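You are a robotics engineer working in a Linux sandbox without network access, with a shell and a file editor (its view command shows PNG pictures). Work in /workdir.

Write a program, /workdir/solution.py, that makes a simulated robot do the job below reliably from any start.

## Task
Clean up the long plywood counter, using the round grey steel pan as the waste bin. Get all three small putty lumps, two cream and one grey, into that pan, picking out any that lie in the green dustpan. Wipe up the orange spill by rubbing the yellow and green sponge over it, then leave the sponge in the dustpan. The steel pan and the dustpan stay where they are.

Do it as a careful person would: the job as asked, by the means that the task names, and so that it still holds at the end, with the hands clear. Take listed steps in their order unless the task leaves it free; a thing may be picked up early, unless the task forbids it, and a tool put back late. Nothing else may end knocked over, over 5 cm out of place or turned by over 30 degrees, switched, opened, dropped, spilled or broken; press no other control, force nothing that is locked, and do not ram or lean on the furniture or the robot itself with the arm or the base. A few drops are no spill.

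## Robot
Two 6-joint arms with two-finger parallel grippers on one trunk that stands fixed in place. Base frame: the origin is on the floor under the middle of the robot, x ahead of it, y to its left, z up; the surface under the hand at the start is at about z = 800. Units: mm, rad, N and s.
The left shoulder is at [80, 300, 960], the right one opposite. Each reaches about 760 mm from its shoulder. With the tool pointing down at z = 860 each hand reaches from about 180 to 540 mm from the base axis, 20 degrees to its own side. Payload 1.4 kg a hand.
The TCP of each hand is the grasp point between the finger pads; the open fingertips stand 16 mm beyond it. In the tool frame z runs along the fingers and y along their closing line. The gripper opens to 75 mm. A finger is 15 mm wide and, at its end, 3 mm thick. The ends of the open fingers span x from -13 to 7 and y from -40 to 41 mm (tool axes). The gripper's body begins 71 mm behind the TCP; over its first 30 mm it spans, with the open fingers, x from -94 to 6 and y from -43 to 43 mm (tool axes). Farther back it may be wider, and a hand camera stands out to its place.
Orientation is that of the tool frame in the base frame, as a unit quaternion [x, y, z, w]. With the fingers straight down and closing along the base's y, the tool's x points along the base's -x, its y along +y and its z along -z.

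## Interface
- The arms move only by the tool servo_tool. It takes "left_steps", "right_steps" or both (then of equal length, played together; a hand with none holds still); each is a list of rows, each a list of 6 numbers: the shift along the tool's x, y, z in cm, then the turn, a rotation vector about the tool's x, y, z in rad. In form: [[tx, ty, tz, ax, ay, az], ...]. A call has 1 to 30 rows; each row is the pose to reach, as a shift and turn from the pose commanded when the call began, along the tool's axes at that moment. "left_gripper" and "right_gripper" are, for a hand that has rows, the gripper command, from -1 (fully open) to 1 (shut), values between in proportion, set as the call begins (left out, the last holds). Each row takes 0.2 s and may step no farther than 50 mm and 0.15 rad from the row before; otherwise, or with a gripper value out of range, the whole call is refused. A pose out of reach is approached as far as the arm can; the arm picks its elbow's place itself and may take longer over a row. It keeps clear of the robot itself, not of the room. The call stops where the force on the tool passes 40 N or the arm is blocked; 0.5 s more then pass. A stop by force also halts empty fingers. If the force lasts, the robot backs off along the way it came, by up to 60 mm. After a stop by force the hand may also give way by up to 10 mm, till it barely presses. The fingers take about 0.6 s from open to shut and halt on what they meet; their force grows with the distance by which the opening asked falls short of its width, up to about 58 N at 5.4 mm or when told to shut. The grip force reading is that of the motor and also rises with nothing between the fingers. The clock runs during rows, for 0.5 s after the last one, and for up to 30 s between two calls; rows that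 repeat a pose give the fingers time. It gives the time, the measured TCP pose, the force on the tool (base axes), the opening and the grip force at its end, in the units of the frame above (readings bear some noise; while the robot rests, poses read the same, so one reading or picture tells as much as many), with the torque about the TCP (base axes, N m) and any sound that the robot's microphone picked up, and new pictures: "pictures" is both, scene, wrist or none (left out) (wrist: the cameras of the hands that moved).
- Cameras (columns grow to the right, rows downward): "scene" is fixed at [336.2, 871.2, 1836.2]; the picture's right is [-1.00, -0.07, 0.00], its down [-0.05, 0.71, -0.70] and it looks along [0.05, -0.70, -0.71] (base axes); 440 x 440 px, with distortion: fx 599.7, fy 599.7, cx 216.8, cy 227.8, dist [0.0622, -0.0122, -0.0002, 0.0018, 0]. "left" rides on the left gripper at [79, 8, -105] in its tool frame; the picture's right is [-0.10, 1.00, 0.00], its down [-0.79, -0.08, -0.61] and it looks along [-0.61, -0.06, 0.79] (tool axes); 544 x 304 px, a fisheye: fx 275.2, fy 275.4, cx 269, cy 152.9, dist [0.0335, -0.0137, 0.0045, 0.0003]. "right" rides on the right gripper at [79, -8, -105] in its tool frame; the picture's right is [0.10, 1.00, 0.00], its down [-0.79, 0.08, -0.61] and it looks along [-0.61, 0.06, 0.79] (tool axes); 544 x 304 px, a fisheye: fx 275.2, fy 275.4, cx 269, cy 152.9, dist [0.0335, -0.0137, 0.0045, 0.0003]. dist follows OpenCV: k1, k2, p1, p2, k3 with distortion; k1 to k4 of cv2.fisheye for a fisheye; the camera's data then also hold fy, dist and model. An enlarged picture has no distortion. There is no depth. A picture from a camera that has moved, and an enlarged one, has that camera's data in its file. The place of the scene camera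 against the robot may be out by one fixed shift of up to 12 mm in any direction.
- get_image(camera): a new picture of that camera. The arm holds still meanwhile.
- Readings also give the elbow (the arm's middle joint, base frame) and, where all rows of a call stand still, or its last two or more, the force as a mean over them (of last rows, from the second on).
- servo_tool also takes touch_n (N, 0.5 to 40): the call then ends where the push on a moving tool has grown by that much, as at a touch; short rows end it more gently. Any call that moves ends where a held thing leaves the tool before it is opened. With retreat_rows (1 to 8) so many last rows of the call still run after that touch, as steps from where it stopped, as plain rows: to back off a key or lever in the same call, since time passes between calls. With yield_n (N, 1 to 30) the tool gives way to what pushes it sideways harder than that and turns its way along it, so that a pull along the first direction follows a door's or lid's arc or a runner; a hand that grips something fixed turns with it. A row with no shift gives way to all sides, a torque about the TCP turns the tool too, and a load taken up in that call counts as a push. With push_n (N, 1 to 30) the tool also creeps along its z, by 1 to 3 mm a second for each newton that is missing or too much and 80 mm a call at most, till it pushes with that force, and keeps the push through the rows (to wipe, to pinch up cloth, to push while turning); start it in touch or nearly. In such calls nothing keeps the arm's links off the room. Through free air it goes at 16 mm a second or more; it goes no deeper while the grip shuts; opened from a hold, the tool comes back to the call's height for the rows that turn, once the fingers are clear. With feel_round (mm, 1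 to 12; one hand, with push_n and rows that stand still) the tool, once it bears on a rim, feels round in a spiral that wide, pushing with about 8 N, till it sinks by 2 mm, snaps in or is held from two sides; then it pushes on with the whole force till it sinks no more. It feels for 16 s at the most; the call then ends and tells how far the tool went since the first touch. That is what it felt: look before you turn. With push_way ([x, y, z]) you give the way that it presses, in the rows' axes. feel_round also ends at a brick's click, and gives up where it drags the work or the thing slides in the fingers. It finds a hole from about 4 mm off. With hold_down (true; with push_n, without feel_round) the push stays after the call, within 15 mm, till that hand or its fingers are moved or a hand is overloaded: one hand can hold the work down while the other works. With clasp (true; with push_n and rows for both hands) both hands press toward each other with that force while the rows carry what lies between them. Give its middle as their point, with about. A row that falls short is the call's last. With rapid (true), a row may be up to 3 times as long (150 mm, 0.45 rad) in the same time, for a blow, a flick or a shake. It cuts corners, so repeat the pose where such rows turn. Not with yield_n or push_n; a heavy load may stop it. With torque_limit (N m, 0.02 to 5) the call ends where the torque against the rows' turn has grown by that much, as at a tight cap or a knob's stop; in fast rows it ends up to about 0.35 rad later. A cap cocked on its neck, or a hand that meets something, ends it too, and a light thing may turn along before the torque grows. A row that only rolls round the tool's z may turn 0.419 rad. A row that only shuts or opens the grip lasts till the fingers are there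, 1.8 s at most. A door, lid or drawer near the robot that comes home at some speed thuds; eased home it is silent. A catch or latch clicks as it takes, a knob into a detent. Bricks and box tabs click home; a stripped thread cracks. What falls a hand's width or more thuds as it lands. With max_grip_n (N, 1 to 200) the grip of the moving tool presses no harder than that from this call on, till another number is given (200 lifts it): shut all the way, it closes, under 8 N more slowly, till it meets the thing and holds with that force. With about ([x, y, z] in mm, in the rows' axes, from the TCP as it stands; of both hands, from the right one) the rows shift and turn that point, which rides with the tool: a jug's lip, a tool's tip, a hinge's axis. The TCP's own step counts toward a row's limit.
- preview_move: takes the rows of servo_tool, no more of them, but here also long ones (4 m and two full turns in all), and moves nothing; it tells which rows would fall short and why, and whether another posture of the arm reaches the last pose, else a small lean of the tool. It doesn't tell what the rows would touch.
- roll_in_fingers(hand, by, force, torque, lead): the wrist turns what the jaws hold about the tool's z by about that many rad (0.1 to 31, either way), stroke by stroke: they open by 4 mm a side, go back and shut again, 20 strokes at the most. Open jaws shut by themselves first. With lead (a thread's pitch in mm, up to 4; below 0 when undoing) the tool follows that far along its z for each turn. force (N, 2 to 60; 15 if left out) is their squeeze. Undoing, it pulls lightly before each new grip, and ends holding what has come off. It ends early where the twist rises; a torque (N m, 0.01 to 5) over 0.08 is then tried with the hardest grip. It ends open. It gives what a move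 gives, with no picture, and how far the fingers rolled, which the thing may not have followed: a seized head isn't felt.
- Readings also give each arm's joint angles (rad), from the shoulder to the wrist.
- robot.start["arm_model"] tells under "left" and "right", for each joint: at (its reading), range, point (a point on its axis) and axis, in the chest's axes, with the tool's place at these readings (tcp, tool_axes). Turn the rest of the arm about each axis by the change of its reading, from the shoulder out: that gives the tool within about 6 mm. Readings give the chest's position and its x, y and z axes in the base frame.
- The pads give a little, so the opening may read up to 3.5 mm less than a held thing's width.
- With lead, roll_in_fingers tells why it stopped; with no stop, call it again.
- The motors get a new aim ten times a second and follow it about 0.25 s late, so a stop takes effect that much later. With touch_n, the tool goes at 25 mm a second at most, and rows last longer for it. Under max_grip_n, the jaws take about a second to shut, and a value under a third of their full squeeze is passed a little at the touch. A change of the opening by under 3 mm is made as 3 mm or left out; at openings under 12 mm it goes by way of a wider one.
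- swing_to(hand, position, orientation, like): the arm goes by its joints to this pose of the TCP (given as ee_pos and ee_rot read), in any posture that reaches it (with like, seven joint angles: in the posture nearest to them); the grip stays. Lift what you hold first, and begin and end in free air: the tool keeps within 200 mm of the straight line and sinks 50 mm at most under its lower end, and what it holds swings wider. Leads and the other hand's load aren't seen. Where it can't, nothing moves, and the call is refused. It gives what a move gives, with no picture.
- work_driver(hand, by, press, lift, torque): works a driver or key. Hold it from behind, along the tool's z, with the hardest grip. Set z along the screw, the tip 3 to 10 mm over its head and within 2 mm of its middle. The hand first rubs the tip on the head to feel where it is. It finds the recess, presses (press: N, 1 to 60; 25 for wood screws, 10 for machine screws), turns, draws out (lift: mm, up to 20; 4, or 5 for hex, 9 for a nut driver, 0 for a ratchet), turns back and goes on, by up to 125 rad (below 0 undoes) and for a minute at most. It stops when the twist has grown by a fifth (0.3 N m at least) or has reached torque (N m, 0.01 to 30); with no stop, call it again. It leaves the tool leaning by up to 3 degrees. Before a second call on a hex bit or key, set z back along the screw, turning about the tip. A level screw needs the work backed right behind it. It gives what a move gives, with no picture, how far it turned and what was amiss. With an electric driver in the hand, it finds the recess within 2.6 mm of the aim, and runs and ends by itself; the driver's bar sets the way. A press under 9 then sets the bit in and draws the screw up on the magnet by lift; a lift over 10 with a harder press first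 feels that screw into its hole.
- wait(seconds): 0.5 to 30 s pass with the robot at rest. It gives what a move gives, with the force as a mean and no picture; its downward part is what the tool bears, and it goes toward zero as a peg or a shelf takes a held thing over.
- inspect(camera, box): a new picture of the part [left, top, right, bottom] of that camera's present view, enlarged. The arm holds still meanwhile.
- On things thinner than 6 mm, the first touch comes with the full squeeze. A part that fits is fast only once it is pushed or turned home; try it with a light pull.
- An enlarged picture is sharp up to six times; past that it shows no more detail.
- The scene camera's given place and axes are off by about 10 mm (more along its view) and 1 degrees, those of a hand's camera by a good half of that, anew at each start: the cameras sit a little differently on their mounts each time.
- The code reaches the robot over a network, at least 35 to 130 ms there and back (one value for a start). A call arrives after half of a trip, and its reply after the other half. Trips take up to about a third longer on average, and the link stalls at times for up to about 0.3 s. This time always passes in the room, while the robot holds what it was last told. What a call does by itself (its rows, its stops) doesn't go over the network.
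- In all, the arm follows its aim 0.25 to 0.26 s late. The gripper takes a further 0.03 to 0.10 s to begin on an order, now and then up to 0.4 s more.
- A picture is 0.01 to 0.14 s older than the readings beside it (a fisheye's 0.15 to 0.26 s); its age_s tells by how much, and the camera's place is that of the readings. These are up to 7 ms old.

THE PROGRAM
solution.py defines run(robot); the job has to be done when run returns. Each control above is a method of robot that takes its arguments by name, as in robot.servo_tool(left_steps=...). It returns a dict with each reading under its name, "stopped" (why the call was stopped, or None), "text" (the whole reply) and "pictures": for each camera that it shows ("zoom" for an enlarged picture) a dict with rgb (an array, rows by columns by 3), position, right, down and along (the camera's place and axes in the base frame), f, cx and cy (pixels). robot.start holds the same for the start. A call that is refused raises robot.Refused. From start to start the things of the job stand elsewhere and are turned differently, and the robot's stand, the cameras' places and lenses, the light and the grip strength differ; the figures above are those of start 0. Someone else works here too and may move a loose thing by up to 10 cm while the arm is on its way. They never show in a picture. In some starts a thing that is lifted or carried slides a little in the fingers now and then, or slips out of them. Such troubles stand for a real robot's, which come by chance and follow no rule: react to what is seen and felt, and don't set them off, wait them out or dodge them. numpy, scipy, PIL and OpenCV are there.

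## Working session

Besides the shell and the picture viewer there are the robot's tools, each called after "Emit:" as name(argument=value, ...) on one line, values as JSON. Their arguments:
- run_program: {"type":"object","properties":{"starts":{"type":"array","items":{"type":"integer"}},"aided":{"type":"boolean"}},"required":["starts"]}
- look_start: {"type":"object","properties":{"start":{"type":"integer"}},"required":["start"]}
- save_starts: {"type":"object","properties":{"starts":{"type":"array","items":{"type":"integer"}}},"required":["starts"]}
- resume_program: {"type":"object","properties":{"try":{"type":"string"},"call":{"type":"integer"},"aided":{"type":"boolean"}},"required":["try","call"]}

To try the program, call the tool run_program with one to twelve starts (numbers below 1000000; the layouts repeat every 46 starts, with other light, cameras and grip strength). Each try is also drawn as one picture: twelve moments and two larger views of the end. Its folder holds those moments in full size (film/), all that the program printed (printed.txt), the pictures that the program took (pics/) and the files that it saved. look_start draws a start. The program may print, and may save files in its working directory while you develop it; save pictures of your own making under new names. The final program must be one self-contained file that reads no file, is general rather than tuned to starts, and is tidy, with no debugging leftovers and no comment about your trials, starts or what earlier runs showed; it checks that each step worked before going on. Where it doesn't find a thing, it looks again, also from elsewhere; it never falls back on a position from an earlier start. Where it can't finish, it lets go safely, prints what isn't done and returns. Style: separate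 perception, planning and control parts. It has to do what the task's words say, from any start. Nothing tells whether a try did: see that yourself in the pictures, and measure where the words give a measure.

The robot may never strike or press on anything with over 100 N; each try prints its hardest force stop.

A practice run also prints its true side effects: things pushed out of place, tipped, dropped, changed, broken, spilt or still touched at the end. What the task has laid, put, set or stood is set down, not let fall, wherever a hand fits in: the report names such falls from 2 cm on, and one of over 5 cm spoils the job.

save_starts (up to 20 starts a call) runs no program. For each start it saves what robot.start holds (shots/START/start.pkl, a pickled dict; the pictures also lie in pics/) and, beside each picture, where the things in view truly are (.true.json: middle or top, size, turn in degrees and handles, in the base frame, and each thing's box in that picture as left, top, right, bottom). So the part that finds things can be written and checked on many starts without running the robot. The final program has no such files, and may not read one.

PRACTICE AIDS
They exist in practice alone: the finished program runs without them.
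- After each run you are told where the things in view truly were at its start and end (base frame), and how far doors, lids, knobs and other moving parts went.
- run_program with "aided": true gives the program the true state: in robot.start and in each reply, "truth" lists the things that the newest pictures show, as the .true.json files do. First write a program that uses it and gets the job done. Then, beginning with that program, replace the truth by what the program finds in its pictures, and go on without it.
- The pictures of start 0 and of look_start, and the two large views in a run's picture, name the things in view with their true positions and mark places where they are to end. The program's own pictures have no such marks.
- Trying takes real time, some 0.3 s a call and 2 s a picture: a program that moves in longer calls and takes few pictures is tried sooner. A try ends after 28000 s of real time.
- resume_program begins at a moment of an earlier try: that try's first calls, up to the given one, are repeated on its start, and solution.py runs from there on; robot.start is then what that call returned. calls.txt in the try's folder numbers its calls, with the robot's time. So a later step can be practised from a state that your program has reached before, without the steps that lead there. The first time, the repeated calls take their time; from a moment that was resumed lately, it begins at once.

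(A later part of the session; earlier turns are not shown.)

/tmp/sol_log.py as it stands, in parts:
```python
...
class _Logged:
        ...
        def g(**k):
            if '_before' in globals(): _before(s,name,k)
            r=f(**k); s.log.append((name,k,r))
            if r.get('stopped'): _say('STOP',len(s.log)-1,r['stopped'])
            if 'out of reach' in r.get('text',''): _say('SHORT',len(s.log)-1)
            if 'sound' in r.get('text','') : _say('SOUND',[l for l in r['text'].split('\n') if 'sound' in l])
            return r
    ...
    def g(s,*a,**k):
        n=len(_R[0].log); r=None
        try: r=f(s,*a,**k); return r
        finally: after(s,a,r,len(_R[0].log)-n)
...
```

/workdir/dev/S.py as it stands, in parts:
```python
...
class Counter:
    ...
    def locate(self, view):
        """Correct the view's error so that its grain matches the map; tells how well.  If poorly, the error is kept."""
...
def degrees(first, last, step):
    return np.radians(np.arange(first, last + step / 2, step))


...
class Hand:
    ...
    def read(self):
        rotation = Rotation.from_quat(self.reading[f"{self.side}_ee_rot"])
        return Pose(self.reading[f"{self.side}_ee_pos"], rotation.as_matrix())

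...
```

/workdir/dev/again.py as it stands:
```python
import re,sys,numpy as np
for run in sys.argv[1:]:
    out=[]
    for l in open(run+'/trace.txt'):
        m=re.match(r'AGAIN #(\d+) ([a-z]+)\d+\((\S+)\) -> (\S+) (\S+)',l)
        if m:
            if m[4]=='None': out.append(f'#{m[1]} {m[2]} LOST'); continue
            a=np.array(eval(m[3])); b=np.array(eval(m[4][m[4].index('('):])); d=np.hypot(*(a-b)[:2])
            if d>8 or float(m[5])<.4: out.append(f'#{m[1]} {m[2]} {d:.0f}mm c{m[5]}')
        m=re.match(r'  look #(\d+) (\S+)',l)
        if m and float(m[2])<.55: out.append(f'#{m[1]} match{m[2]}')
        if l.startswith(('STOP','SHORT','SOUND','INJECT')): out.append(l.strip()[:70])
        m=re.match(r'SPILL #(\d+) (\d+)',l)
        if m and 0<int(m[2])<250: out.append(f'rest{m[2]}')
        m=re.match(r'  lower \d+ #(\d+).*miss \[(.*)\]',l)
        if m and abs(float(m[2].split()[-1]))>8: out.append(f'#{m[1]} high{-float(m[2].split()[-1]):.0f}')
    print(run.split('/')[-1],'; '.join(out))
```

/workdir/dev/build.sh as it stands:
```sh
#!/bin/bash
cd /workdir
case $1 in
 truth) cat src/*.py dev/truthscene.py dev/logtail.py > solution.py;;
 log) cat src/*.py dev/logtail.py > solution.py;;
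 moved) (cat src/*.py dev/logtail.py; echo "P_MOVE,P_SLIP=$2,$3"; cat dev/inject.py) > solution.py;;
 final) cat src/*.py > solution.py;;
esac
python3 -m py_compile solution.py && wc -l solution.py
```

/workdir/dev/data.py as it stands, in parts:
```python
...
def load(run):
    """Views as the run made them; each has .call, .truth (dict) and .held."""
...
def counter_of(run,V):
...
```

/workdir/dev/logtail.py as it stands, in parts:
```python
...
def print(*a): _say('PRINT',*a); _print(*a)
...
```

```bash
cd /workdir; dev/build.sh log; python3 -c "print([(s,s%46) for s in (231,232,330,339,340,362,376,352,298488)])"
```

```text
1727 solution.py
[(231, 1), (232, 2), (330, 8), (339, 17), (340, 18), (362, 40), (376, 8), (352, 30), (298488, 40)]
```

Emit:
run_program(starts=[298488,28930,461,462,468,477,478], aided=false)

```text
start 298488: the program ran to its end; ended at 564 s after 280 calls; force stops 0; side effects: putty lump was let fall 2 cm into its place; picture: runs/040_start298488/film.png
truly, at the start (base frame, mm): putty lump middle [550.0, -270.0, 818.0], turned -90.0 degrees; drip pan middle [650.0, 77.0, 825.0], turned 0.0 degrees; putty lump middle [527.0, 281.0, 810.0], turned -130.0 degrees; putty lump middle [465.0, 195.0, 807.0], turned 160.0 degrees; sponge middle [412.0, -62.0, 816.0]; dustpan middle [512.0, -270.0, 832.0], turned 0.0 degrees; disc sander switch middle [476.0, 530.0, 871.0], slid to -0.0 (shut 0.0, open 12.0); disc sander middle [473.0, 536.0, 856.0], turned -58.0 degrees; masonry bit middle [770.0, 199.0, 805.0], turned -82.0 degrees
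truly, at the end (base frame, mm): putty lump middle [635.0, 57.0, 818.0], turned 38.0 degrees; drip pan middle [650.0, 77.0, 825.0], turned 0.0 degrees; putty lump middle [640.0, 103.0, 814.0], turned -165.0 degrees; putty lump middle [672.0, 72.0, 811.0], turned 131.0 degrees; sponge middle [566.0, -268.0, 820.0]; dustpan middle [512.0, -270.0, 832.0], turned 0.0 degrees; disc sander switch middle [476.0, 530.0, 871.0], slid to -0.0 (shut 0.0, open 12.0); disc sander middle [473.0, 536.0, 856.0], turned -58.0 degrees
truly, parts that move: disc sander switch slides from 0 (shut) to 12 (open) mm: -0 at the start, -0 to -0 on the way, -0 at the end
Done.

start 28930: the program ran to its end; ended at 974 s after 492 calls; force stops 0; side effects: none; picture: runs/040_start28930/film.png
truly, at the start (base frame, mm): putty lump middle [550.0, -320.0, 818.0], turned -90.0 degrees; drip pan middle [657.0, -50.0, 825.0], turned 46.0 degrees; putty lump middle [408.0, 140.0, 810.0], turned -162.0 degrees; putty lump middle [516.0, 180.0, 807.0], turned 173.0 degrees; sponge middle [404.0, -122.0, 816.0]; dustpan middle [512.0, -320.0, 832.0], turned 0.0 degrees; disc sander switch middle [476.0, 480.0, 871.0], slid to -0.0 (shut 0.0, open 12.0); disc sander middle [473.0, 486.0, 856.0], turned -58.0 degrees; masonry bit middle [770.0, 149.0, 805.0], turned -82.0 degrees
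truly, at the end (base frame, mm): putty lump middle [653.0, -53.0, 826.0], turned -150.0 degrees; drip pan middle [657.0, -50.0, 825.0], turned 46.0 degrees; putty lump middle [683.0, -38.0, 814.0], turned -113.0 degrees; putty lump middle [689.0, -75.0, 811.0], turned 66.0 degrees; sponge middle [549.0, -321.0, 820.0]; dustpan middle [512.0, -320.0, 832.0], turned 0.0 degrees; disc sander switch middle [476.0, 480.0, 871.0], slid to -0.0 (shut 0.0, open 12.0); disc sander middle [473.0, 486.0, 856.0], turned -58.0 degrees; chalk line reel middle [423.0, 745.0, 813.0], turned -80.0 degrees
truly, parts that move: disc sander switch slides from 0 (shut) to 12 (open) mm: -0 at the start, -0 to -0 on the way, -0 at the end
Setback: the fingers did not get down beside the cream lump
Setback: the fingers did not get down beside the cream lump
Setback: the fingers did not get down beside the cream lump
Done.

start 461: the program ran to its end; ended at 569 s after 291 calls; force stops 0; side effects: none; picture: runs/040_start461/film.png
truly, at the start (base frame, mm): putty lump middle [500.0, -270.0, 818.0], turned -90.0 degrees; drip pan middle [631.0, -29.0, 825.0], turned -41.0 degrees; putty lump middle [568.0, 174.0, 810.0], turned 95.0 degrees; putty lump middle [413.0, 212.0, 807.0], turned 48.0 degrees; sponge middle [363.0, -62.0, 816.0]; dustpan middle [462.0, -270.0, 832.0], turned 0.0 degrees; disc sander switch middle [426.0, 530.0, 871.0], slid to -0.0 (shut 0.0, open 12.0); disc sander middle [423.0, 536.0, 856.0], turned -58.0 degrees; masonry bit middle [720.0, 199.0, 805.0], turned -82.0 degrees
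truly, at the end (base frame, mm): putty lump middle [645.0, -5.0, 818.0], turned 8.0 degrees; drip pan middle [633.0, -28.0, 825.0], turned -41.0 degrees; putty lump middle [645.0, -37.0, 814.0], turned 167.0 degrees; putty lump middle [635.0, -61.0, 811.0], turned -23.0 degrees; sponge middle [502.0, -273.0, 820.0]; dustpan middle [462.0, -270.0, 832.0], turned 0.0 degrees; disc sander switch middle [426.0, 530.0, 871.0], slid to -0.0 (shut 0.0, open 12.0); disc sander middle [423.0, 536.0, 856.0], turned -58.0 degrees
truly, parts that move: disc sander switch slides from 0 (shut) to 12 (open) mm: -0 at the start, -0 to -0 on the way, -0 at the end
Done.

start 462: the program ran to its end; ended at 578 s after 288 calls; force stops 0; side effects: none; picture: runs/040_start462/film.png
truly, at the start (base frame, mm): putty lump middle [500.0, -270.0, 818.0], turned -90.0 degrees; drip pan middle [571.0, -12.0, 825.0], turned 79.0 degrees; putty lump middle [508.0, 283.0, 810.0], turned 36.0 degrees; putty lump middle [372.0, 161.0, 807.0], turned -37.0 degrees; sponge middle [416.0, -57.0, 816.0]; dustpan middle [462.0, -270.0, 832.0], turned 0.0 degrees; disc sander switch middle [426.0, 530.0, 871.0], slid to -0.0 (shut 0.0, open 12.0); disc sander middle [423.0, 536.0, 856.0], turned -58.0 degrees; masonry bit middle [720.0, 199.0, 805.0], turned -82.0 degrees
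truly, at the end (base frame, mm): putty lump middle [569.0, -14.0, 818.0], turned 26.0 degrees; drip pan middle [571.0, -12.0, 825.0], turned 79.0 degrees; putty lump middle [569.0, 24.0, 814.0], turned -26.0 degrees; putty lump middle [610.0, -3.0, 813.0], turned 6.0 degrees; sponge middle [496.0, -269.0, 820.0]; dustpan middle [462.0, -270.0, 832.0], turned 0.0 degrees; disc sander switch middle [426.0, 530.0, 871.0], slid to -0.0 (shut 0.0, open 12.0); disc sander middle [423.0, 536.0, 856.0], turned -58.0 degrees
truly, parts that move: disc sander switch slides from 0 (shut) to 12 (open) mm: -0 at the start, -0 to -0 on the way, -0 at the end
Done.

start 468: the program ran to its end; ended at 575 s after 289 calls; force stops 0; side effects: none; picture: runs/040_start468/film.png
truly, at the start (base frame, mm): putty lump middle [451.0, -269.0, 818.0], turned -91.0 degrees; drip pan middle [550.0, -38.0, 825.0], turned 10.0 degrees; putty lump middle [518.0, 176.0, 810.0], turned 68.0 degrees; putty lump middle [367.0, 215.0, 807.0], turned 143.0 degrees; sponge middle [380.0, -66.0, 816.0]; dustpan middle [414.0, -268.0, 832.0], turned -1.0 degrees; disc sander switch middle [376.0, 530.0, 871.0], slid to -0.0 (shut 0.0, open 12.0); disc sander middle [373.0, 536.0, 856.0], turned -58.0 degrees; masonry bit middle [670.0, 199.0, 805.0], turned -82.0 degrees
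truly, at the end (base frame, mm): putty lump middle [570.0, -28.0, 826.0], turned -5.0 degrees; drip pan middle [550.0, -38.0, 825.0], turned 10.0 degrees; putty lump middle [544.0, -15.0, 814.0], turned -164.0 degrees; putty lump middle [564.0, -63.0, 811.0], turned -171.0 degrees; sponge middle [453.0, -268.0, 820.0]; dustpan middle [413.0, -268.0, 832.0], turned -1.0 degrees; disc sander switch middle [376.0, 530.0, 871.0], slid to -0.0 (shut 0.0, open 12.0); disc sander middle [373.0, 536.0, 856.0], turned -58.0 degrees
truly, parts that move: disc sander switch slides from 0 (shut) to 12 (open) mm: -0 at the start, -0 to -0 on the way, -0 at the end
Done.

start 477: the program ran to its end; ended at 562 s after 292 calls; force stops 0; side effects: none; picture: runs/040_start477/film.png
truly, at the start (base frame, mm): putty lump middle [500.0, -270.0, 818.0], turned -90.0 degrees; drip pan middle [572.0, 8.0, 825.0], turned -157.0 degrees; putty lump middle [457.0, 224.0, 810.0], turned -56.0 degrees; putty lump middle [361.0, 182.0, 807.0], turned 149.0 degrees; sponge middle [386.0, -77.0, 816.0]; dustpan middle [462.0, -270.0, 832.0], turned 0.0 degrees; disc sander switch middle [426.0, 530.0, 871.0], slid to -0.0 (shut 0.0, open 12.0); disc sander middle [423.0, 536.0, 856.0], turned -58.0 degrees; masonry bit middle [720.0, 199.0, 805.0], turned -82.0 degrees
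truly, at the end (base frame, mm): putty lump middle [587.0, 7.0, 826.0], turned -155.0 degrees; drip pan middle [573.0, 8.0, 825.0], turned -157.0 degrees; putty lump middle [551.0, 14.0, 814.0], turned -64.0 degrees; putty lump middle [581.0, -13.0, 811.0], turned 133.0 degrees; sponge middle [495.0, -269.0, 820.0]; dustpan middle [462.0, -270.0, 832.0], turned 0.0 degrees; disc sander switch middle [426.0, 530.0, 871.0], slid to -0.0 (shut 0.0, open 12.0); disc sander middle [423.0, 536.0, 856.0], turned -58.0 degrees
truly, parts that move: disc sander switch slides from 0 (shut) to 12 (open) mm: -0 at the start, -0 to -0 on the way, -0 at the end
Done.

start 478: the program ran to its end; ended at 593 s after 292 calls; force stops 0; side effects: none; picture: runs/040_start478/film.png
truly, at the start (base frame, mm): putty lump middle [450.0, -320.0, 818.0], turned -90.0 degrees; drip pan middle [580.0, -77.0, 825.0], turned -27.0 degrees; putty lump middle [471.0, 157.0, 810.0], turned 103.0 degrees; putty lump middle [374.0, 180.0, 807.0], turned -178.0 degrees; sponge middle [300.0, -115.0, 816.0]; dustpan middle [412.0, -320.0, 832.0], turned 0.0 degrees; disc sander switch middle [376.0, 480.0, 871.0], slid to -0.0 (shut 0.0, open 12.0); disc sander middle [373.0, 486.0, 856.0], turned -58.0 degrees; masonry bit middle [670.0, 149.0, 805.0], turned -82.0 degrees
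truly, at the end (base frame, mm): putty lump middle [579.0, -72.0, 818.0], turned 48.0 degrees; drip pan middle [583.0, -79.0, 825.0], turned -27.0 degrees; putty lump middle [609.0, -101.0, 814.0], turned 126.0 degrees; putty lump middle [603.0, -37.0, 811.0], turned 153.0 degrees; sponge middle [451.0, -320.0, 820.0]; dustpan middle [412.0, -320.0, 832.0], turned 0.0 degrees; disc sander switch middle [376.0, 480.0, 871.0], slid to -0.0 (shut 0.0, open 12.0); disc sander middle [373.0, 486.0, 856.0], turned -58.0 degrees; chalk line reel middle [323.0, 745.0, 813.0], turned -80.0 degrees
truly, parts that move: disc sander switch slides from 0 (shut) to 12 (open) mm: -0 at the start, -0 to -0 on the way, -0 at the end
Done.
```

```bash
cd /workdir/dev; python3 again.py ../runs/040_*; awk '/OPEN/{n++} n>=1' ../runs/040_start28930/trace.txt | grep -vE "SPILL|SEARCH 1[0-9]" | awk '/^travel/{t=$0; next} /look/{l=$0; next} /AGAIN/{print t; print l} {print}' | cut -c1-170 | head -90
```

```text
040_start28930 #65 match0.21; #83 match0.30; #83 crea 12mm c0.90; #86 match0.00; #86 crea 10mm c0.65; #90 match-0.07; #90 crea 8mm c0.14; #93 match0.03; #93 crea 10mm c0.45; #97 match-0.10; #97 crea 7mm c0.37; #100 match0.16; #100 crea 19mm c0.57; #105 match-0.02; #105 crea 16mm c0.51; #108 high15; #133 match0.53; #153 match0.36; #153 crea 11mm c0.93; #156 match0.27; #159 match0.04; #162 match0.09; #162 crea 8mm c0.68; #165 match-0.05; #165 crea 11mm c0.34; #168 high15; #193 match0.53; #213 match0.39; #213 crea 11mm c0.91; #216 match0.30; #219 match0.12; #223 match-0.05; #223 crea 9mm c0.47; #226 match0.06; #226 crea 14mm c0.50; #230 match-0.01; #230 crea 7mm c0.29; #233 match0.18; #233 crea 15mm c0.61; #238 match-0.06; #238 crea 14mm c0.46; #241 high14; #414 match0.49; #438 match0.26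; #476 match0.52; #479 match0.50
040_start298488 #47 grey 3mm c0.20; #51 grey 1mm c0.29
040_start461 #47 grey 2mm c0.37; #135 high11
040_start462 #47 grey 3mm c0.32; #51 grey 0mm c0.25; #234 match0.53
040_start468 #47 grey 2mm c0.27; #50 grey 1mm c0.29; #134 high10
040_start477 #47 grey 3mm c0.27; #51 grey 2mm c0.32; #135 high12
040_start478 #48 grey 1mm c0.36; #51 grey 1mm c0.36; #101 match0.12
OPEN #75 t154 l [651.8 -49.4 841.8] lag [ 0.1  1.5 -5.8] gap 32.5
follow #76 t155 l [643.9 -46.1 854.4] lag [ 0.8  1.5 10.6] gap 32.5 miss [ 0.8  1.5 10.6]
follow #77 t157 l [625.  -33.3 899.7] lag [-1.5  0.1 11.3] gap 32.5 miss [-1.5  0.1 11.3]
travel #81 t178 r [402.4 135.3 874. ] lag [-2.2  1.4 -5.2] gap 60.5 err [-2.8 -3.1  8.9] [ 1.6  1.6 -1.8]
  look #83 0.30 [-2.8 -3.1  8.9] [ 1.6  1.6 -1.8]
AGAIN #83 crea48(404,138,18) -> crea48(412,147,12) 0.90
  SEARCH 1 0.37 crea48(424,148,12) 0.12 crea48(476,78,152)
travel #84 t181 r [408.4 144.2 860.9] lag [-0.9  1.7  7.3] gap 60.5 err [-2.6 -3.   8.9] [ 1.9  1.6 -1.5]
  look #86 0.00 [-2.6 -3.   8.9] [ 1.9  1.6 -1.5]
AGAIN #86 crea48(412,147,12) -> crea48(422,147,3) 0.65
  settle 2 #88 t185 r [415.9 147.5 845.2] lag [  2.   -3.8 -10.3] gap 60.5 miss [ 1.6 -1.6 -2.3]
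  SEARCH 1 0.20 crea48(428,146,-173)
travel #84 t181 r [408.4 144.2 860.9] lag [-0.9  1.7  7.3] gap 60.5 err [-2.6 -3.   8.9] [ 1.9  1.6 -1.5]
  look #90 -0.07 [-2.6 -3.   8.9] [ 1.9  1.6 -1.5]
AGAIN #90 crea48(422,147,3) -> crea48(430,147,26) 0.14
  SEARCH 1 0.48 crea48(419,150,-178) 0.23 crea48(398,71,-129)
travel #91 t189 r [422.1 144.4 859.7] lag [2.8 0.4 8.6] gap 60.5 err [-2.8 -3.2  9.3] [ 1.7  1.7 -1.4]
  look #93 0.03 [-2.8 -3.2  9.3] [ 1.7  1.7 -1.4]
AGAIN #93 crea48(430,147,26) -> crea48(420,150,3) 0.45
  settle 2 #95 t193 r [415.1 147.4 843.2] lag [-2.8  2.  -1.5] gap 60.5 miss [-0.2  0.9 -0.2]
  SEARCH 1 0.26 crea48(424,158,173) 0.09 crea48(478,76,149)
travel #91 t189 r [422.1 144.4 859.7] lag [2.8 0.4 8.6] gap 60.5 err [-2.8 -3.2  9.3] [ 1.7  1.7 -1.4]
  look #97 -0.10 [-2.8 -3.2  9.3] [ 1.7  1.7 -1.4]
AGAIN #97 crea48(420,150,3) -> crea48(424,156,-7) 0.37
  SEARCH 1 0.58 crea48(419,138,14) 0.13 crea48(476,76,155)
travel #98 t197 r [419.3 155.4 873.9] lag [-0.9  0.8 -4.5] gap 60.5 err [-2.3 -3.6  8.7] [ 2.   1.5 -1.5]
  look #100 0.16 [-2.3 -3.6  8.7] [ 2.   1.5 -1.5]
AGAIN #100 crea48(424,156,-7) -> crea48(418,138,17) 0.57
  settle 3 #103 t203 r [412.8 138.1 845.3] lag [2.  0.9 8.7] gap 60.5 miss [ 0.1  0.1 -1.2]
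  SEARCH 1 0.52 crea48(434,140,21) 0.13 crea48(504,72,-113)
travel #98 t197 r [419.3 155.4 873.9] lag [-0.9  0.8 -4.5] gap 60.5 err [-2.3 -3.6  8.7] [ 2.   1.5 -1.5]
  look #105 -0.02 [-2.3 -3.6  8.7] [ 2.   1.5 -1.5]
AGAIN #105 crea48(418,138,17) -> crea48(434,140,21) 0.51
  lower 3 #108 t208 r [429.  141.5 834.5] lag [  2.6  -2.3 -19.8] gap 60.5 miss [  0.4  -1.8 -15.1]
PRINT Setback: the fingers did not get down beside the cream lump
follow #109 t211 r [428.6 139.1 878.1] lag [ 0.4  2.4 11.4] gap 60.5 miss [ 0.4  2.4 11.4]
SCENE #149 dust219(551,-324,1) pan138(654,-51,0) spon90(403,-125,179) crea66(552,-326,93) crea50(404,138,22) binned 1 spill 408 clutter 5407 []
travel #151 t314 r [402.5 133.2 875. ] lag [-2.2  3.4 -6.2] gap 60.8 err [-3.7 -4.   9. ] [ 1.8  1.8 -1.7]
  look #153 0.36 [-3.7 -4.   9. ] [ 1.8  1.8 -1.7]
AGAIN #153 crea50(404,138,22) -> crea50(412,146,10) 0.93
  settle 1 #154 t318 r [406.  145.5 843.1] lag [-0.5  2.8 -5.1] gap 60.8 miss [ 1.8 -0.4  1. ]
  SEARCH 1 0.65 crea50(416,150,-159) 0.09 crea50(470,85,127)
travel #151 t314 r [402.5 133.2 875. ] lag [-2.2  3.4 -6.2] gap 60.8 err [-3.7 -4.   9. ] [ 1.8  1.8 -1.7]
  look #156 0.27 [-3.7 -4.   9. ] [ 1.8  1.8 -1.7]
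AGAIN #156 crea50(412,146,10) -> crea50(418,150,24) 0.49
  SEARCH 1 0.53 crea50(420,151,-177) 0.16 crea50(390,80,-167)
travel #157 t321 r [412.9 147.6 860.7] lag [-0.1  0.8  7.5] gap 60.8 err [-3.6 -4.1  9.4] [ 2.   1.9 -1.3]
  look #159 0.04 [-3.6 -4.1  9.4] [ 2.   1.9 -1.3]
AGAIN #159 crea50(418,150,24) -> crea50(420,152,4) 0.50
  SEARCH 1 0.70 crea50(418,144,17) 0.13 crea50(474,78,-35)
travel #160 t324 r [416.  150.5 877. ] lag [-1.5 -0.2 -7.4] gap 60.8 err [-3.2 -4.1  9.3] [ 2.1  1.8 -1.3]
  look #162 0.09 [-3.2 -4.1  9.3] [ 2.1  1.8 -1.3]
AGAIN #162 crea50(420,152,4) -> crea50(418,144,16) 0.68
  settle 1 #163 t327 r [413.3 143.3 846.8] lag [-2.2 -0.6 -9.3] gap 60.8 miss [-0.8 -0.5 -1.9]
  SEARCH 1 0.34 crea50(428,148,30) 0.09 crea50(470,76,141)
travel #160 t324 r [416.  150.5 877. ] lag [-1.5 -0.2 -7.4] gap 60.8 err [-3.2 -4.1  9.3] [ 2.1  1.8 -1.3]
  look #165 -0.05 [-3.2 -4.1  9.3] [ 2.1  1.8 -1.3]
AGAIN #165 crea50(418,144,16) -> crea50(428,148,26) 0.34
  lower 3 #168 t332 r [420.2 148.3 835. ] lag [ -1.   -2.4 -17. ] gap 60.8 miss [  2.3  -2.  -15.4]
PRINT Setback: the fingers did not get down beside the cream lump
follow #169 t335 r [420.6 147.9 880.4] lag [-0.4  0.4  9.6] gap 60.8 miss [-0.4  0.4  9.6]
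SCENE #209 dust219(549,-324,1) pan138(654,-52,0) spon90(402,-126,180) crea66(552,-328,94) crea49(404,138,18) binned 1 spill 406 clutter 5437 []
travel #211 t436 r [401.3 136.2 872.9] lag [-1.1  0.6 -4.1] gap 60.5 err [-3.7 -4.4  8.7] [ 1.9  1.9 -1.6]
  look #213 0.39 [-3.7 -4.4  8.7] [ 1.9  1.9 -1.6]
AGAIN #213 crea49(404,138,18) -> crea49(412,146,12) 0.91
  settle 1 #214 t440 r [406.8 144.7 845.3] lag [ 0.4  0.7 -5.2] gap 60.5 miss [ 1.4  0.1 -1.4]
travel #211 t436 r [401.3 136.2 872.9] lag [-1.1  0.6 -4.1] gap 60.5 err [-3.7 -4.4  8.7] [ 1.9  1.9 -1.6]
  look #216 0.30 [-3.7 -4.4  8.7] [ 1.9  1.9 -1.6]
AGAIN #216 crea49(412,146,12) -> crea49(416,146,5) 0.74
  SEARCH 1 0.62 crea49(422,143,20) 0.11 crea49(470,78,-173)
travel #217 t443 r [411.3 144.5 858.9] lag [-1.   1.5  9.4] gap 60.5 err [-3.4 -4.5  8.2] [ 2.3  1.8 -1.4]
  look #219 0.12 [-3.4 -4.5  8.2] [ 2.3  1.8 -1.4]
AGAIN #219 crea49(416,146,5) -> crea49(422,143,19) 0.62
  settle 2 #221 t447 r [416.1 144.2 844.7] lag [ 1.8 -2.1  2.2] gap 60.5 miss [ 0.7 -1.7 -1.3]
  SEARCH 1 0.51 crea49(430,140,13) 0.08 crea49(474,74,138)
travel #217 t443 r [411.3 144.5 858.9] lag [-1.   1.5  9.4] gap 60.5 err [-3.4 -4.5  8.2] [ 2.3  1.8 -1.4]
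  look #223 -0.05 [-3.4 -4.5  8.2] [ 2.3  1.8 -1.4]
AGAIN #223 crea49(422,143,19) -> crea49(431,141,22) 0.47
  SEARCH 1 0.51 crea49(419,149,-176) 0.23 crea49(393,72,-145)
travel #224 t451 r [424.6 138.9 859.9] lag [1.6 0.2 8.4] gap 60.5 err [-3.6 -4.4  8.9] [ 2.1  1.9 -1.2]
  look #226 0.06 [-3.6 -4.4  8.9] [ 2.1  1.9 -1.2]
AGAIN #226 crea49(431,141,22) -> crea49(419,149,5) 0.50
  settle 2 #228 t455 r [413.9 146.4 843.4] lag [-1.4  1.8 -1.1] gap 60.5 miss [0.3 0.7 0. ]
  SEARCH 1 0.18 crea49(426,154,177)
travel #224 t451 r [424.6 138.9 859.9] lag [1.6 0.2 8.4] gap 60.5 err [-3.6 -4.4  8.9] [ 2.1  1.9 -1.2]
  look #230 -0.01 [-3.6 -4.4  8.9] [ 2.1  1.9 -1.2]
AGAIN #230 crea49(419,149,5) -> crea49(424,154,-4) 0.29
  SEARCH 1 0.62 crea49(421,140,18) 0.13 crea49(472,78,-27)
travel #231 t459 r [421.  152.  874.4] lag [-1.7  1.  -4.9] gap 60.5 err [-3.2 -4.8  8.5] [ 2.3  1.8 -1.4]
  look #233 0.18 [-3.2 -4.8  8.5] [ 2.3  1.8 -1.4]
```

```bash
cd /workdir/dev; cat > t_ms.py <<'EOF'
from data import *
run=sys.argv[1]; V=load(run); C=counter_of(run,V)
for v in V[:14]: print(v.side[0],v.read.p,v.error[:3],np.degrees(v.error[3:]))
for c in map(int,sys.argv[2:]):
    v=min(V,key=lambda v:abs(v.call-c)); g=v.error.copy(); print('#',v.call,g[:3],np.degrees(g[3:]))
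    for d in ([0,0,0],[0,0,-8],[0,0,-16],[0,0,8],[8,0,0],[-8,0,0],[0,8,0],[0,-8,0]):
        v.error=g+np.r_[d,0,0,0]; t=time.time(); m=C.locate(v); print('   ',d,f'{m:.2f}',v.error[:3],np.degrees(v.error[3:]),f'{time.time()-t:.1f}s')
    v.error=g
EOF
python3 t_ms.py ../runs/040_start28930 83 86 90 153 65; grep -nE "SQUEEZE|PRINT" ../runs/040_start28930/trace.txt | cut -c1-150; grep -E "look #(2[6-9]|3[0-3])[0-9] " ../runs/040_start28930/trace.txt
```

```text
l [397.2 299.8 982.1] [0.2 0.2 2.7] [-0.3 -0.1  0.3]
r [ 296.  -564.1  982.7] [-0.5  0.2 -4.2] [ 0.7 -0.1 -2.6]
l [272.2 331.  999.1] [ 1.  -0.8  3.3] [-0.3 -0.4  0.3]
l [457.  358.1 991.2] [-2.5 -0.7  2.6] [-0.4  0.   0.2]
l [465.8 260.2 991.4] [-1.6  1.6  1.8] [-0.8  0.1  0.5]
l [459.4 120.6 983.9] [-2.1  3.1  1.7] [-0.2  0.1  0.3]
l [393.7 149.2 996. ] [-1.   1.5  3.3] [0.3 0.4 0.1]
l [271.3 131.8 997.4] [1.  2.7 3.5] [ 0.1 -0.4  0.4]
r [ 270.9 -331.4 1000.6] [2.2 1.9 3.1] [ 0.4 -0.  -2.2]
r [ 456.3 -360.5  992.6] [ 1.9 -0.2  0.3] [ 1.   0.1 -1.5]
r [ 466.4 -261.4  993.2] [-2.6  0.2  1.4] [ 1.   0.  -2.8]
r [ 460.5 -121.   985.8] [-1.8 -1.2  4.3] [ 2.   1.1 -2. ]
r [ 393.6 -149.   996.6] [ 1.6 -1.3  6.7] [ 1.4  0.9 -2.2]
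r [ 272.1 -129.1  998.6] [-0.5  0.5  7.8] [ 1.3  1.1 -3.1]
# 83 [-2.8 -3.1  8.9] [ 1.6  1.6 -1.8]
    [0, 0, 0] 0.28 [-2.8 -3.1  8.9] [ 1.6  1.6 -1.8] 0.2s
    [0, 0, -8] 0.91 [-0.  -6.6 -4.7] [ 1.4  1.9 -1.2] 0.2s
    [0, 0, -16] 0.91 [ 0.  -6.6 -4.7] [ 1.4  1.9 -1.2] 0.2s
    [0, 0, 8] -0.02 [-2.8 -3.1 16.9] [ 1.6  1.6 -1.8] 0.2s
    [8, 0, 0] -0.03 [ 5.2 -3.1  8.9] [ 1.6  1.6 -1.8] 0.2s
    [-8, 0, 0] 0.51 [-10.8  -3.1   8.9] [ 1.6  1.6 -1.8] 0.2s
    [0, 8, 0] 0.09 [-2.8  4.9  8.9] [ 1.6  1.6 -1.8] 0.2s
    [0, -8, 0] 0.69 [-4.3 -7.4 -4.2] [ 1.8 -1.5 -1.6] 0.2s
# 86 [-2.6 -3.   8.9] [ 1.9  1.6 -1.5]
    [0, 0, 0] -0.01 [-2.6 -3.   8.9] [ 1.9  1.6 -1.5] 0.2s
    [0, 0, -8] 0.66 [-2.6 -8.7 -4.6] [2.8 1.6 0.7] 0.2s
    [0, 0, -16] 0.91 [-0.4 -6.8 -6.4] [ 1.3  1.7 -0.7] 0.2s
    [0, 0, 8] 0.03 [-2.6 -3.  16.9] [ 1.9  1.6 -1.5] 0.2s
    [8, 0, 0] -0.09 [ 5.4 -3.   8.9] [ 1.9  1.6 -1.5] 0.2s
    [-8, 0, 0] 0.27 [-10.6  -3.    8.9] [ 1.9  1.6 -1.5] 0.2s
    [0, 8, 0] -0.01 [-2.6  5.   8.9] [ 1.9  1.6 -1.5] 0.2s
    [0, -8, 0] 0.03 [ -2.6 -11.    8.9] [ 1.9  1.6 -1.5] 0.2s
# 90 [-2.6 -3.   8.9] [ 1.9  1.6 -1.5]
    [0, 0, 0] -0.07 [-2.6 -3.   8.9] [ 1.9  1.6 -1.5] 0.2s
    [0, 0, -8] 0.55 [-4.6 -6.5 -3. ] [3.1 1.4 0.9] 0.2s
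    [0, 0, -16] 0.89 [-2.2 -5.2 -5.4] [ 1.3  1.8 -0.5] 0.2s
    [0, 0, 8] 0.06 [-2.6 -3.  16.9] [ 1.9  1.6 -1.5] 0.2s
    [8, 0, 0] 0.01 [ 5.4 -3.   8.9] [ 1.9  1.6 -1.5] 0.2s
    [-8, 0, 0] 0.12 [-10.6  -3.    8.9] [ 1.9  1.6 -1.5] 0.2s
    [0, 8, 0] -0.06 [-2.6  5.   8.9] [ 1.9  1.6 -1.5] 0.2s
    [0, -8, 0] -0.04 [ -2.6 -11.    8.9] [ 1.9  1.6 -1.5] 0.2s
# 153 [-3.7 -4.   9. ] [ 1.8  1.8 -1.7]
    [0, 0, 0] 0.34 [-3.7 -4.   9. ] [ 1.8  1.8 -1.7] 0.2s
    [0, 0, -8] 0.90 [-0.  -6.4 -4.5] [ 1.4  1.9 -1.1] 0.2s
    [0, 0, -16] 0.90 [-0.  -6.4 -4.5] [ 1.4  1.9 -1.1] 0.2s
    [0, 0, 8] 0.03 [-3.7 -4.  17. ] [ 1.8  1.8 -1.7] 0.2s
    [8, 0, 0] 0.00 [ 4.3 -4.   9. ] [ 1.8  1.8 -1.7] 0.2s
    [-8, 0, 0] 0.54 [-11.7  -4.    9. ] [ 1.8  1.8 -1.7] 0.3s
    [0, 8, 0] 0.16 [-3.7  4.   9. ] [ 1.8  1.8 -1.7] 0.2s
    [0, -8, 0] 0.75 [-3.7 -6.8 -5. ] [ 2.1 -1.3 -1.6] 0.2s
# 65 [-3.3  3.5 -0.7] [0.  0.  0.1]
    [0, 0, 0] 0.21 [-3.3  3.5 -0.7] [0.  0.  0.1] 0.2s
    [0, 0, -8] 0.23 [-3.3  3.5 -8.7] [0.  0.  0.1] 0.3s
    [0, 0, -16] -0.02 [ -3.3   3.5 -16.7] [0.  0.  0.1] 0.2s
    [0, 0, 8] 0.03 [-3.3  3.5  7.3] [0.  0.  0.1] 0.2s
    [8, 0, 0] 0.15 [ 4.7  3.5 -0.7] [0.  0.  0.1] 0.3s
    [-8, 0, 0] 0.25 [-11.3   3.5  -0.7] [0.  0.  0.1] 0.2s
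    [0, 8, 0] 0.22 [-3.3 11.5 -0.7] [0.  0.  0.1] 0.2s
    [0, -8, 0] 0.20 [-3.3 -4.5 -0.7] [0.  0.  0.1] 0.2s
34:SQUEEZE #58 t125 l [511.9 181.1 819.1] lag [  1.2  -1.3 -16.5] gap 18.6 18.2
76:PRINT Setback: the fingers did not get down beside the cream lump
133:PRINT Setback: the fingers did not get down beside the cream lump
201:PRINT Setback: the fingers did not get down beside the cream lump
245:SQUEEZE #293 t594 r [398.6 137.6 819.5] lag [-0.4  1.5  1.9] gap 26.4 18.6
265:SQUEEZE #323 t649 r [ 552.8 -325.7  823.3] lag [-2.8  0.6 -8.5] gap 37.5 18.1
320:SQUEEZE #394 t800 r [ 399.6 -125.   823.9] lag [-1.9 -0.8 -4.5] gap 37.2 9.9
386:PRINT Done.
  look #262 0.93 [1.1 2.7 3.6] [ 0.1 -0.3  0.4]
  look #266 0.59 [6.  6.5 7.3] [ 0.5  0.4 -3.5]
  look #269 0.61 [ 1.  -2.4  1.2] [ 1.8 -0.2 -1.5]
  look #272 0.75 [-2.7 -1.2  2.6] [ 1.3  0.1 -2.7]
  look #275 0.91 [-2.3 -2.3  3.4] [ 2.2  1.1 -1.8]
  look #278 0.92 [ 1.2 -1.3  7.4] [ 1.6  1.  -2.2]
  look #281 0.93 [-0.8  0.   7.7] [ 1.3  1.1 -3. ]
  look #286 0.66 [-3.1 -9.4 -3.9] [ 3.2  0.3 -0.2]
  look #289 0.90 [ 0.2 -6.8 -4.4] [ 1.4  1.7 -1.3]
  look #297 0.83 [-4.9 -6.7  3. ] [ 2.4  1.6 -0.3]
  look #300 0.63 [-3.6 -7.4  0.3] [ 2.3  1.3 -0.2]
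  look #314 0.67 [-1.3 -5.1  1.5] [ 2.5  0.1 -2.2]
  look #318 0.69 [-1.7 -7.3  0.9] [ 2.7  0.3 -2.5]
  look #327 0.80 [ -3.3 -12.7   2.8] [ 3.4  0.1 -1. ]
  look #330 0.63 [-2.9 -9.1  0. ] [2.4 1.3 0.3]
```

```bash
cd /workdir; ls; wc -l src/*.py; cat dev/build.sh; md5sum solution.py dev/final_candidate.txt
```

```text
__pycache__
dev
pics
runs
shots
solution.py
src
start0
view
  249 src/a_geometry.py
  297 src/b_vision.py
  387 src/c_scene.py
  270 src/d_plan.py
  150 src/e_control.py
  320 src/f_job.py
 1673 total
#!/bin/bash
cd /workdir
case $1 in
 truth) cat src/*.py dev/truthscene.py dev/logtail.py > solution.py;;
 log) cat src/*.py dev/logtail.py > solution.py;;
 moved) (cat src/*.py dev/logtail.py; echo "P_MOVE,P_SLIP=$2,$3"; cat dev/inject.py) > solution.py;;
 final) cat src/*.py > solution.py;;
esac
python3 -m py_compile solution.py && wc -l solution.py
d871ed0712dc2015dae9a1ebd21b02e1  solution.py
226ba71af7c05112a447f3fbfd4ff793  dev/final_candidate.txt
```

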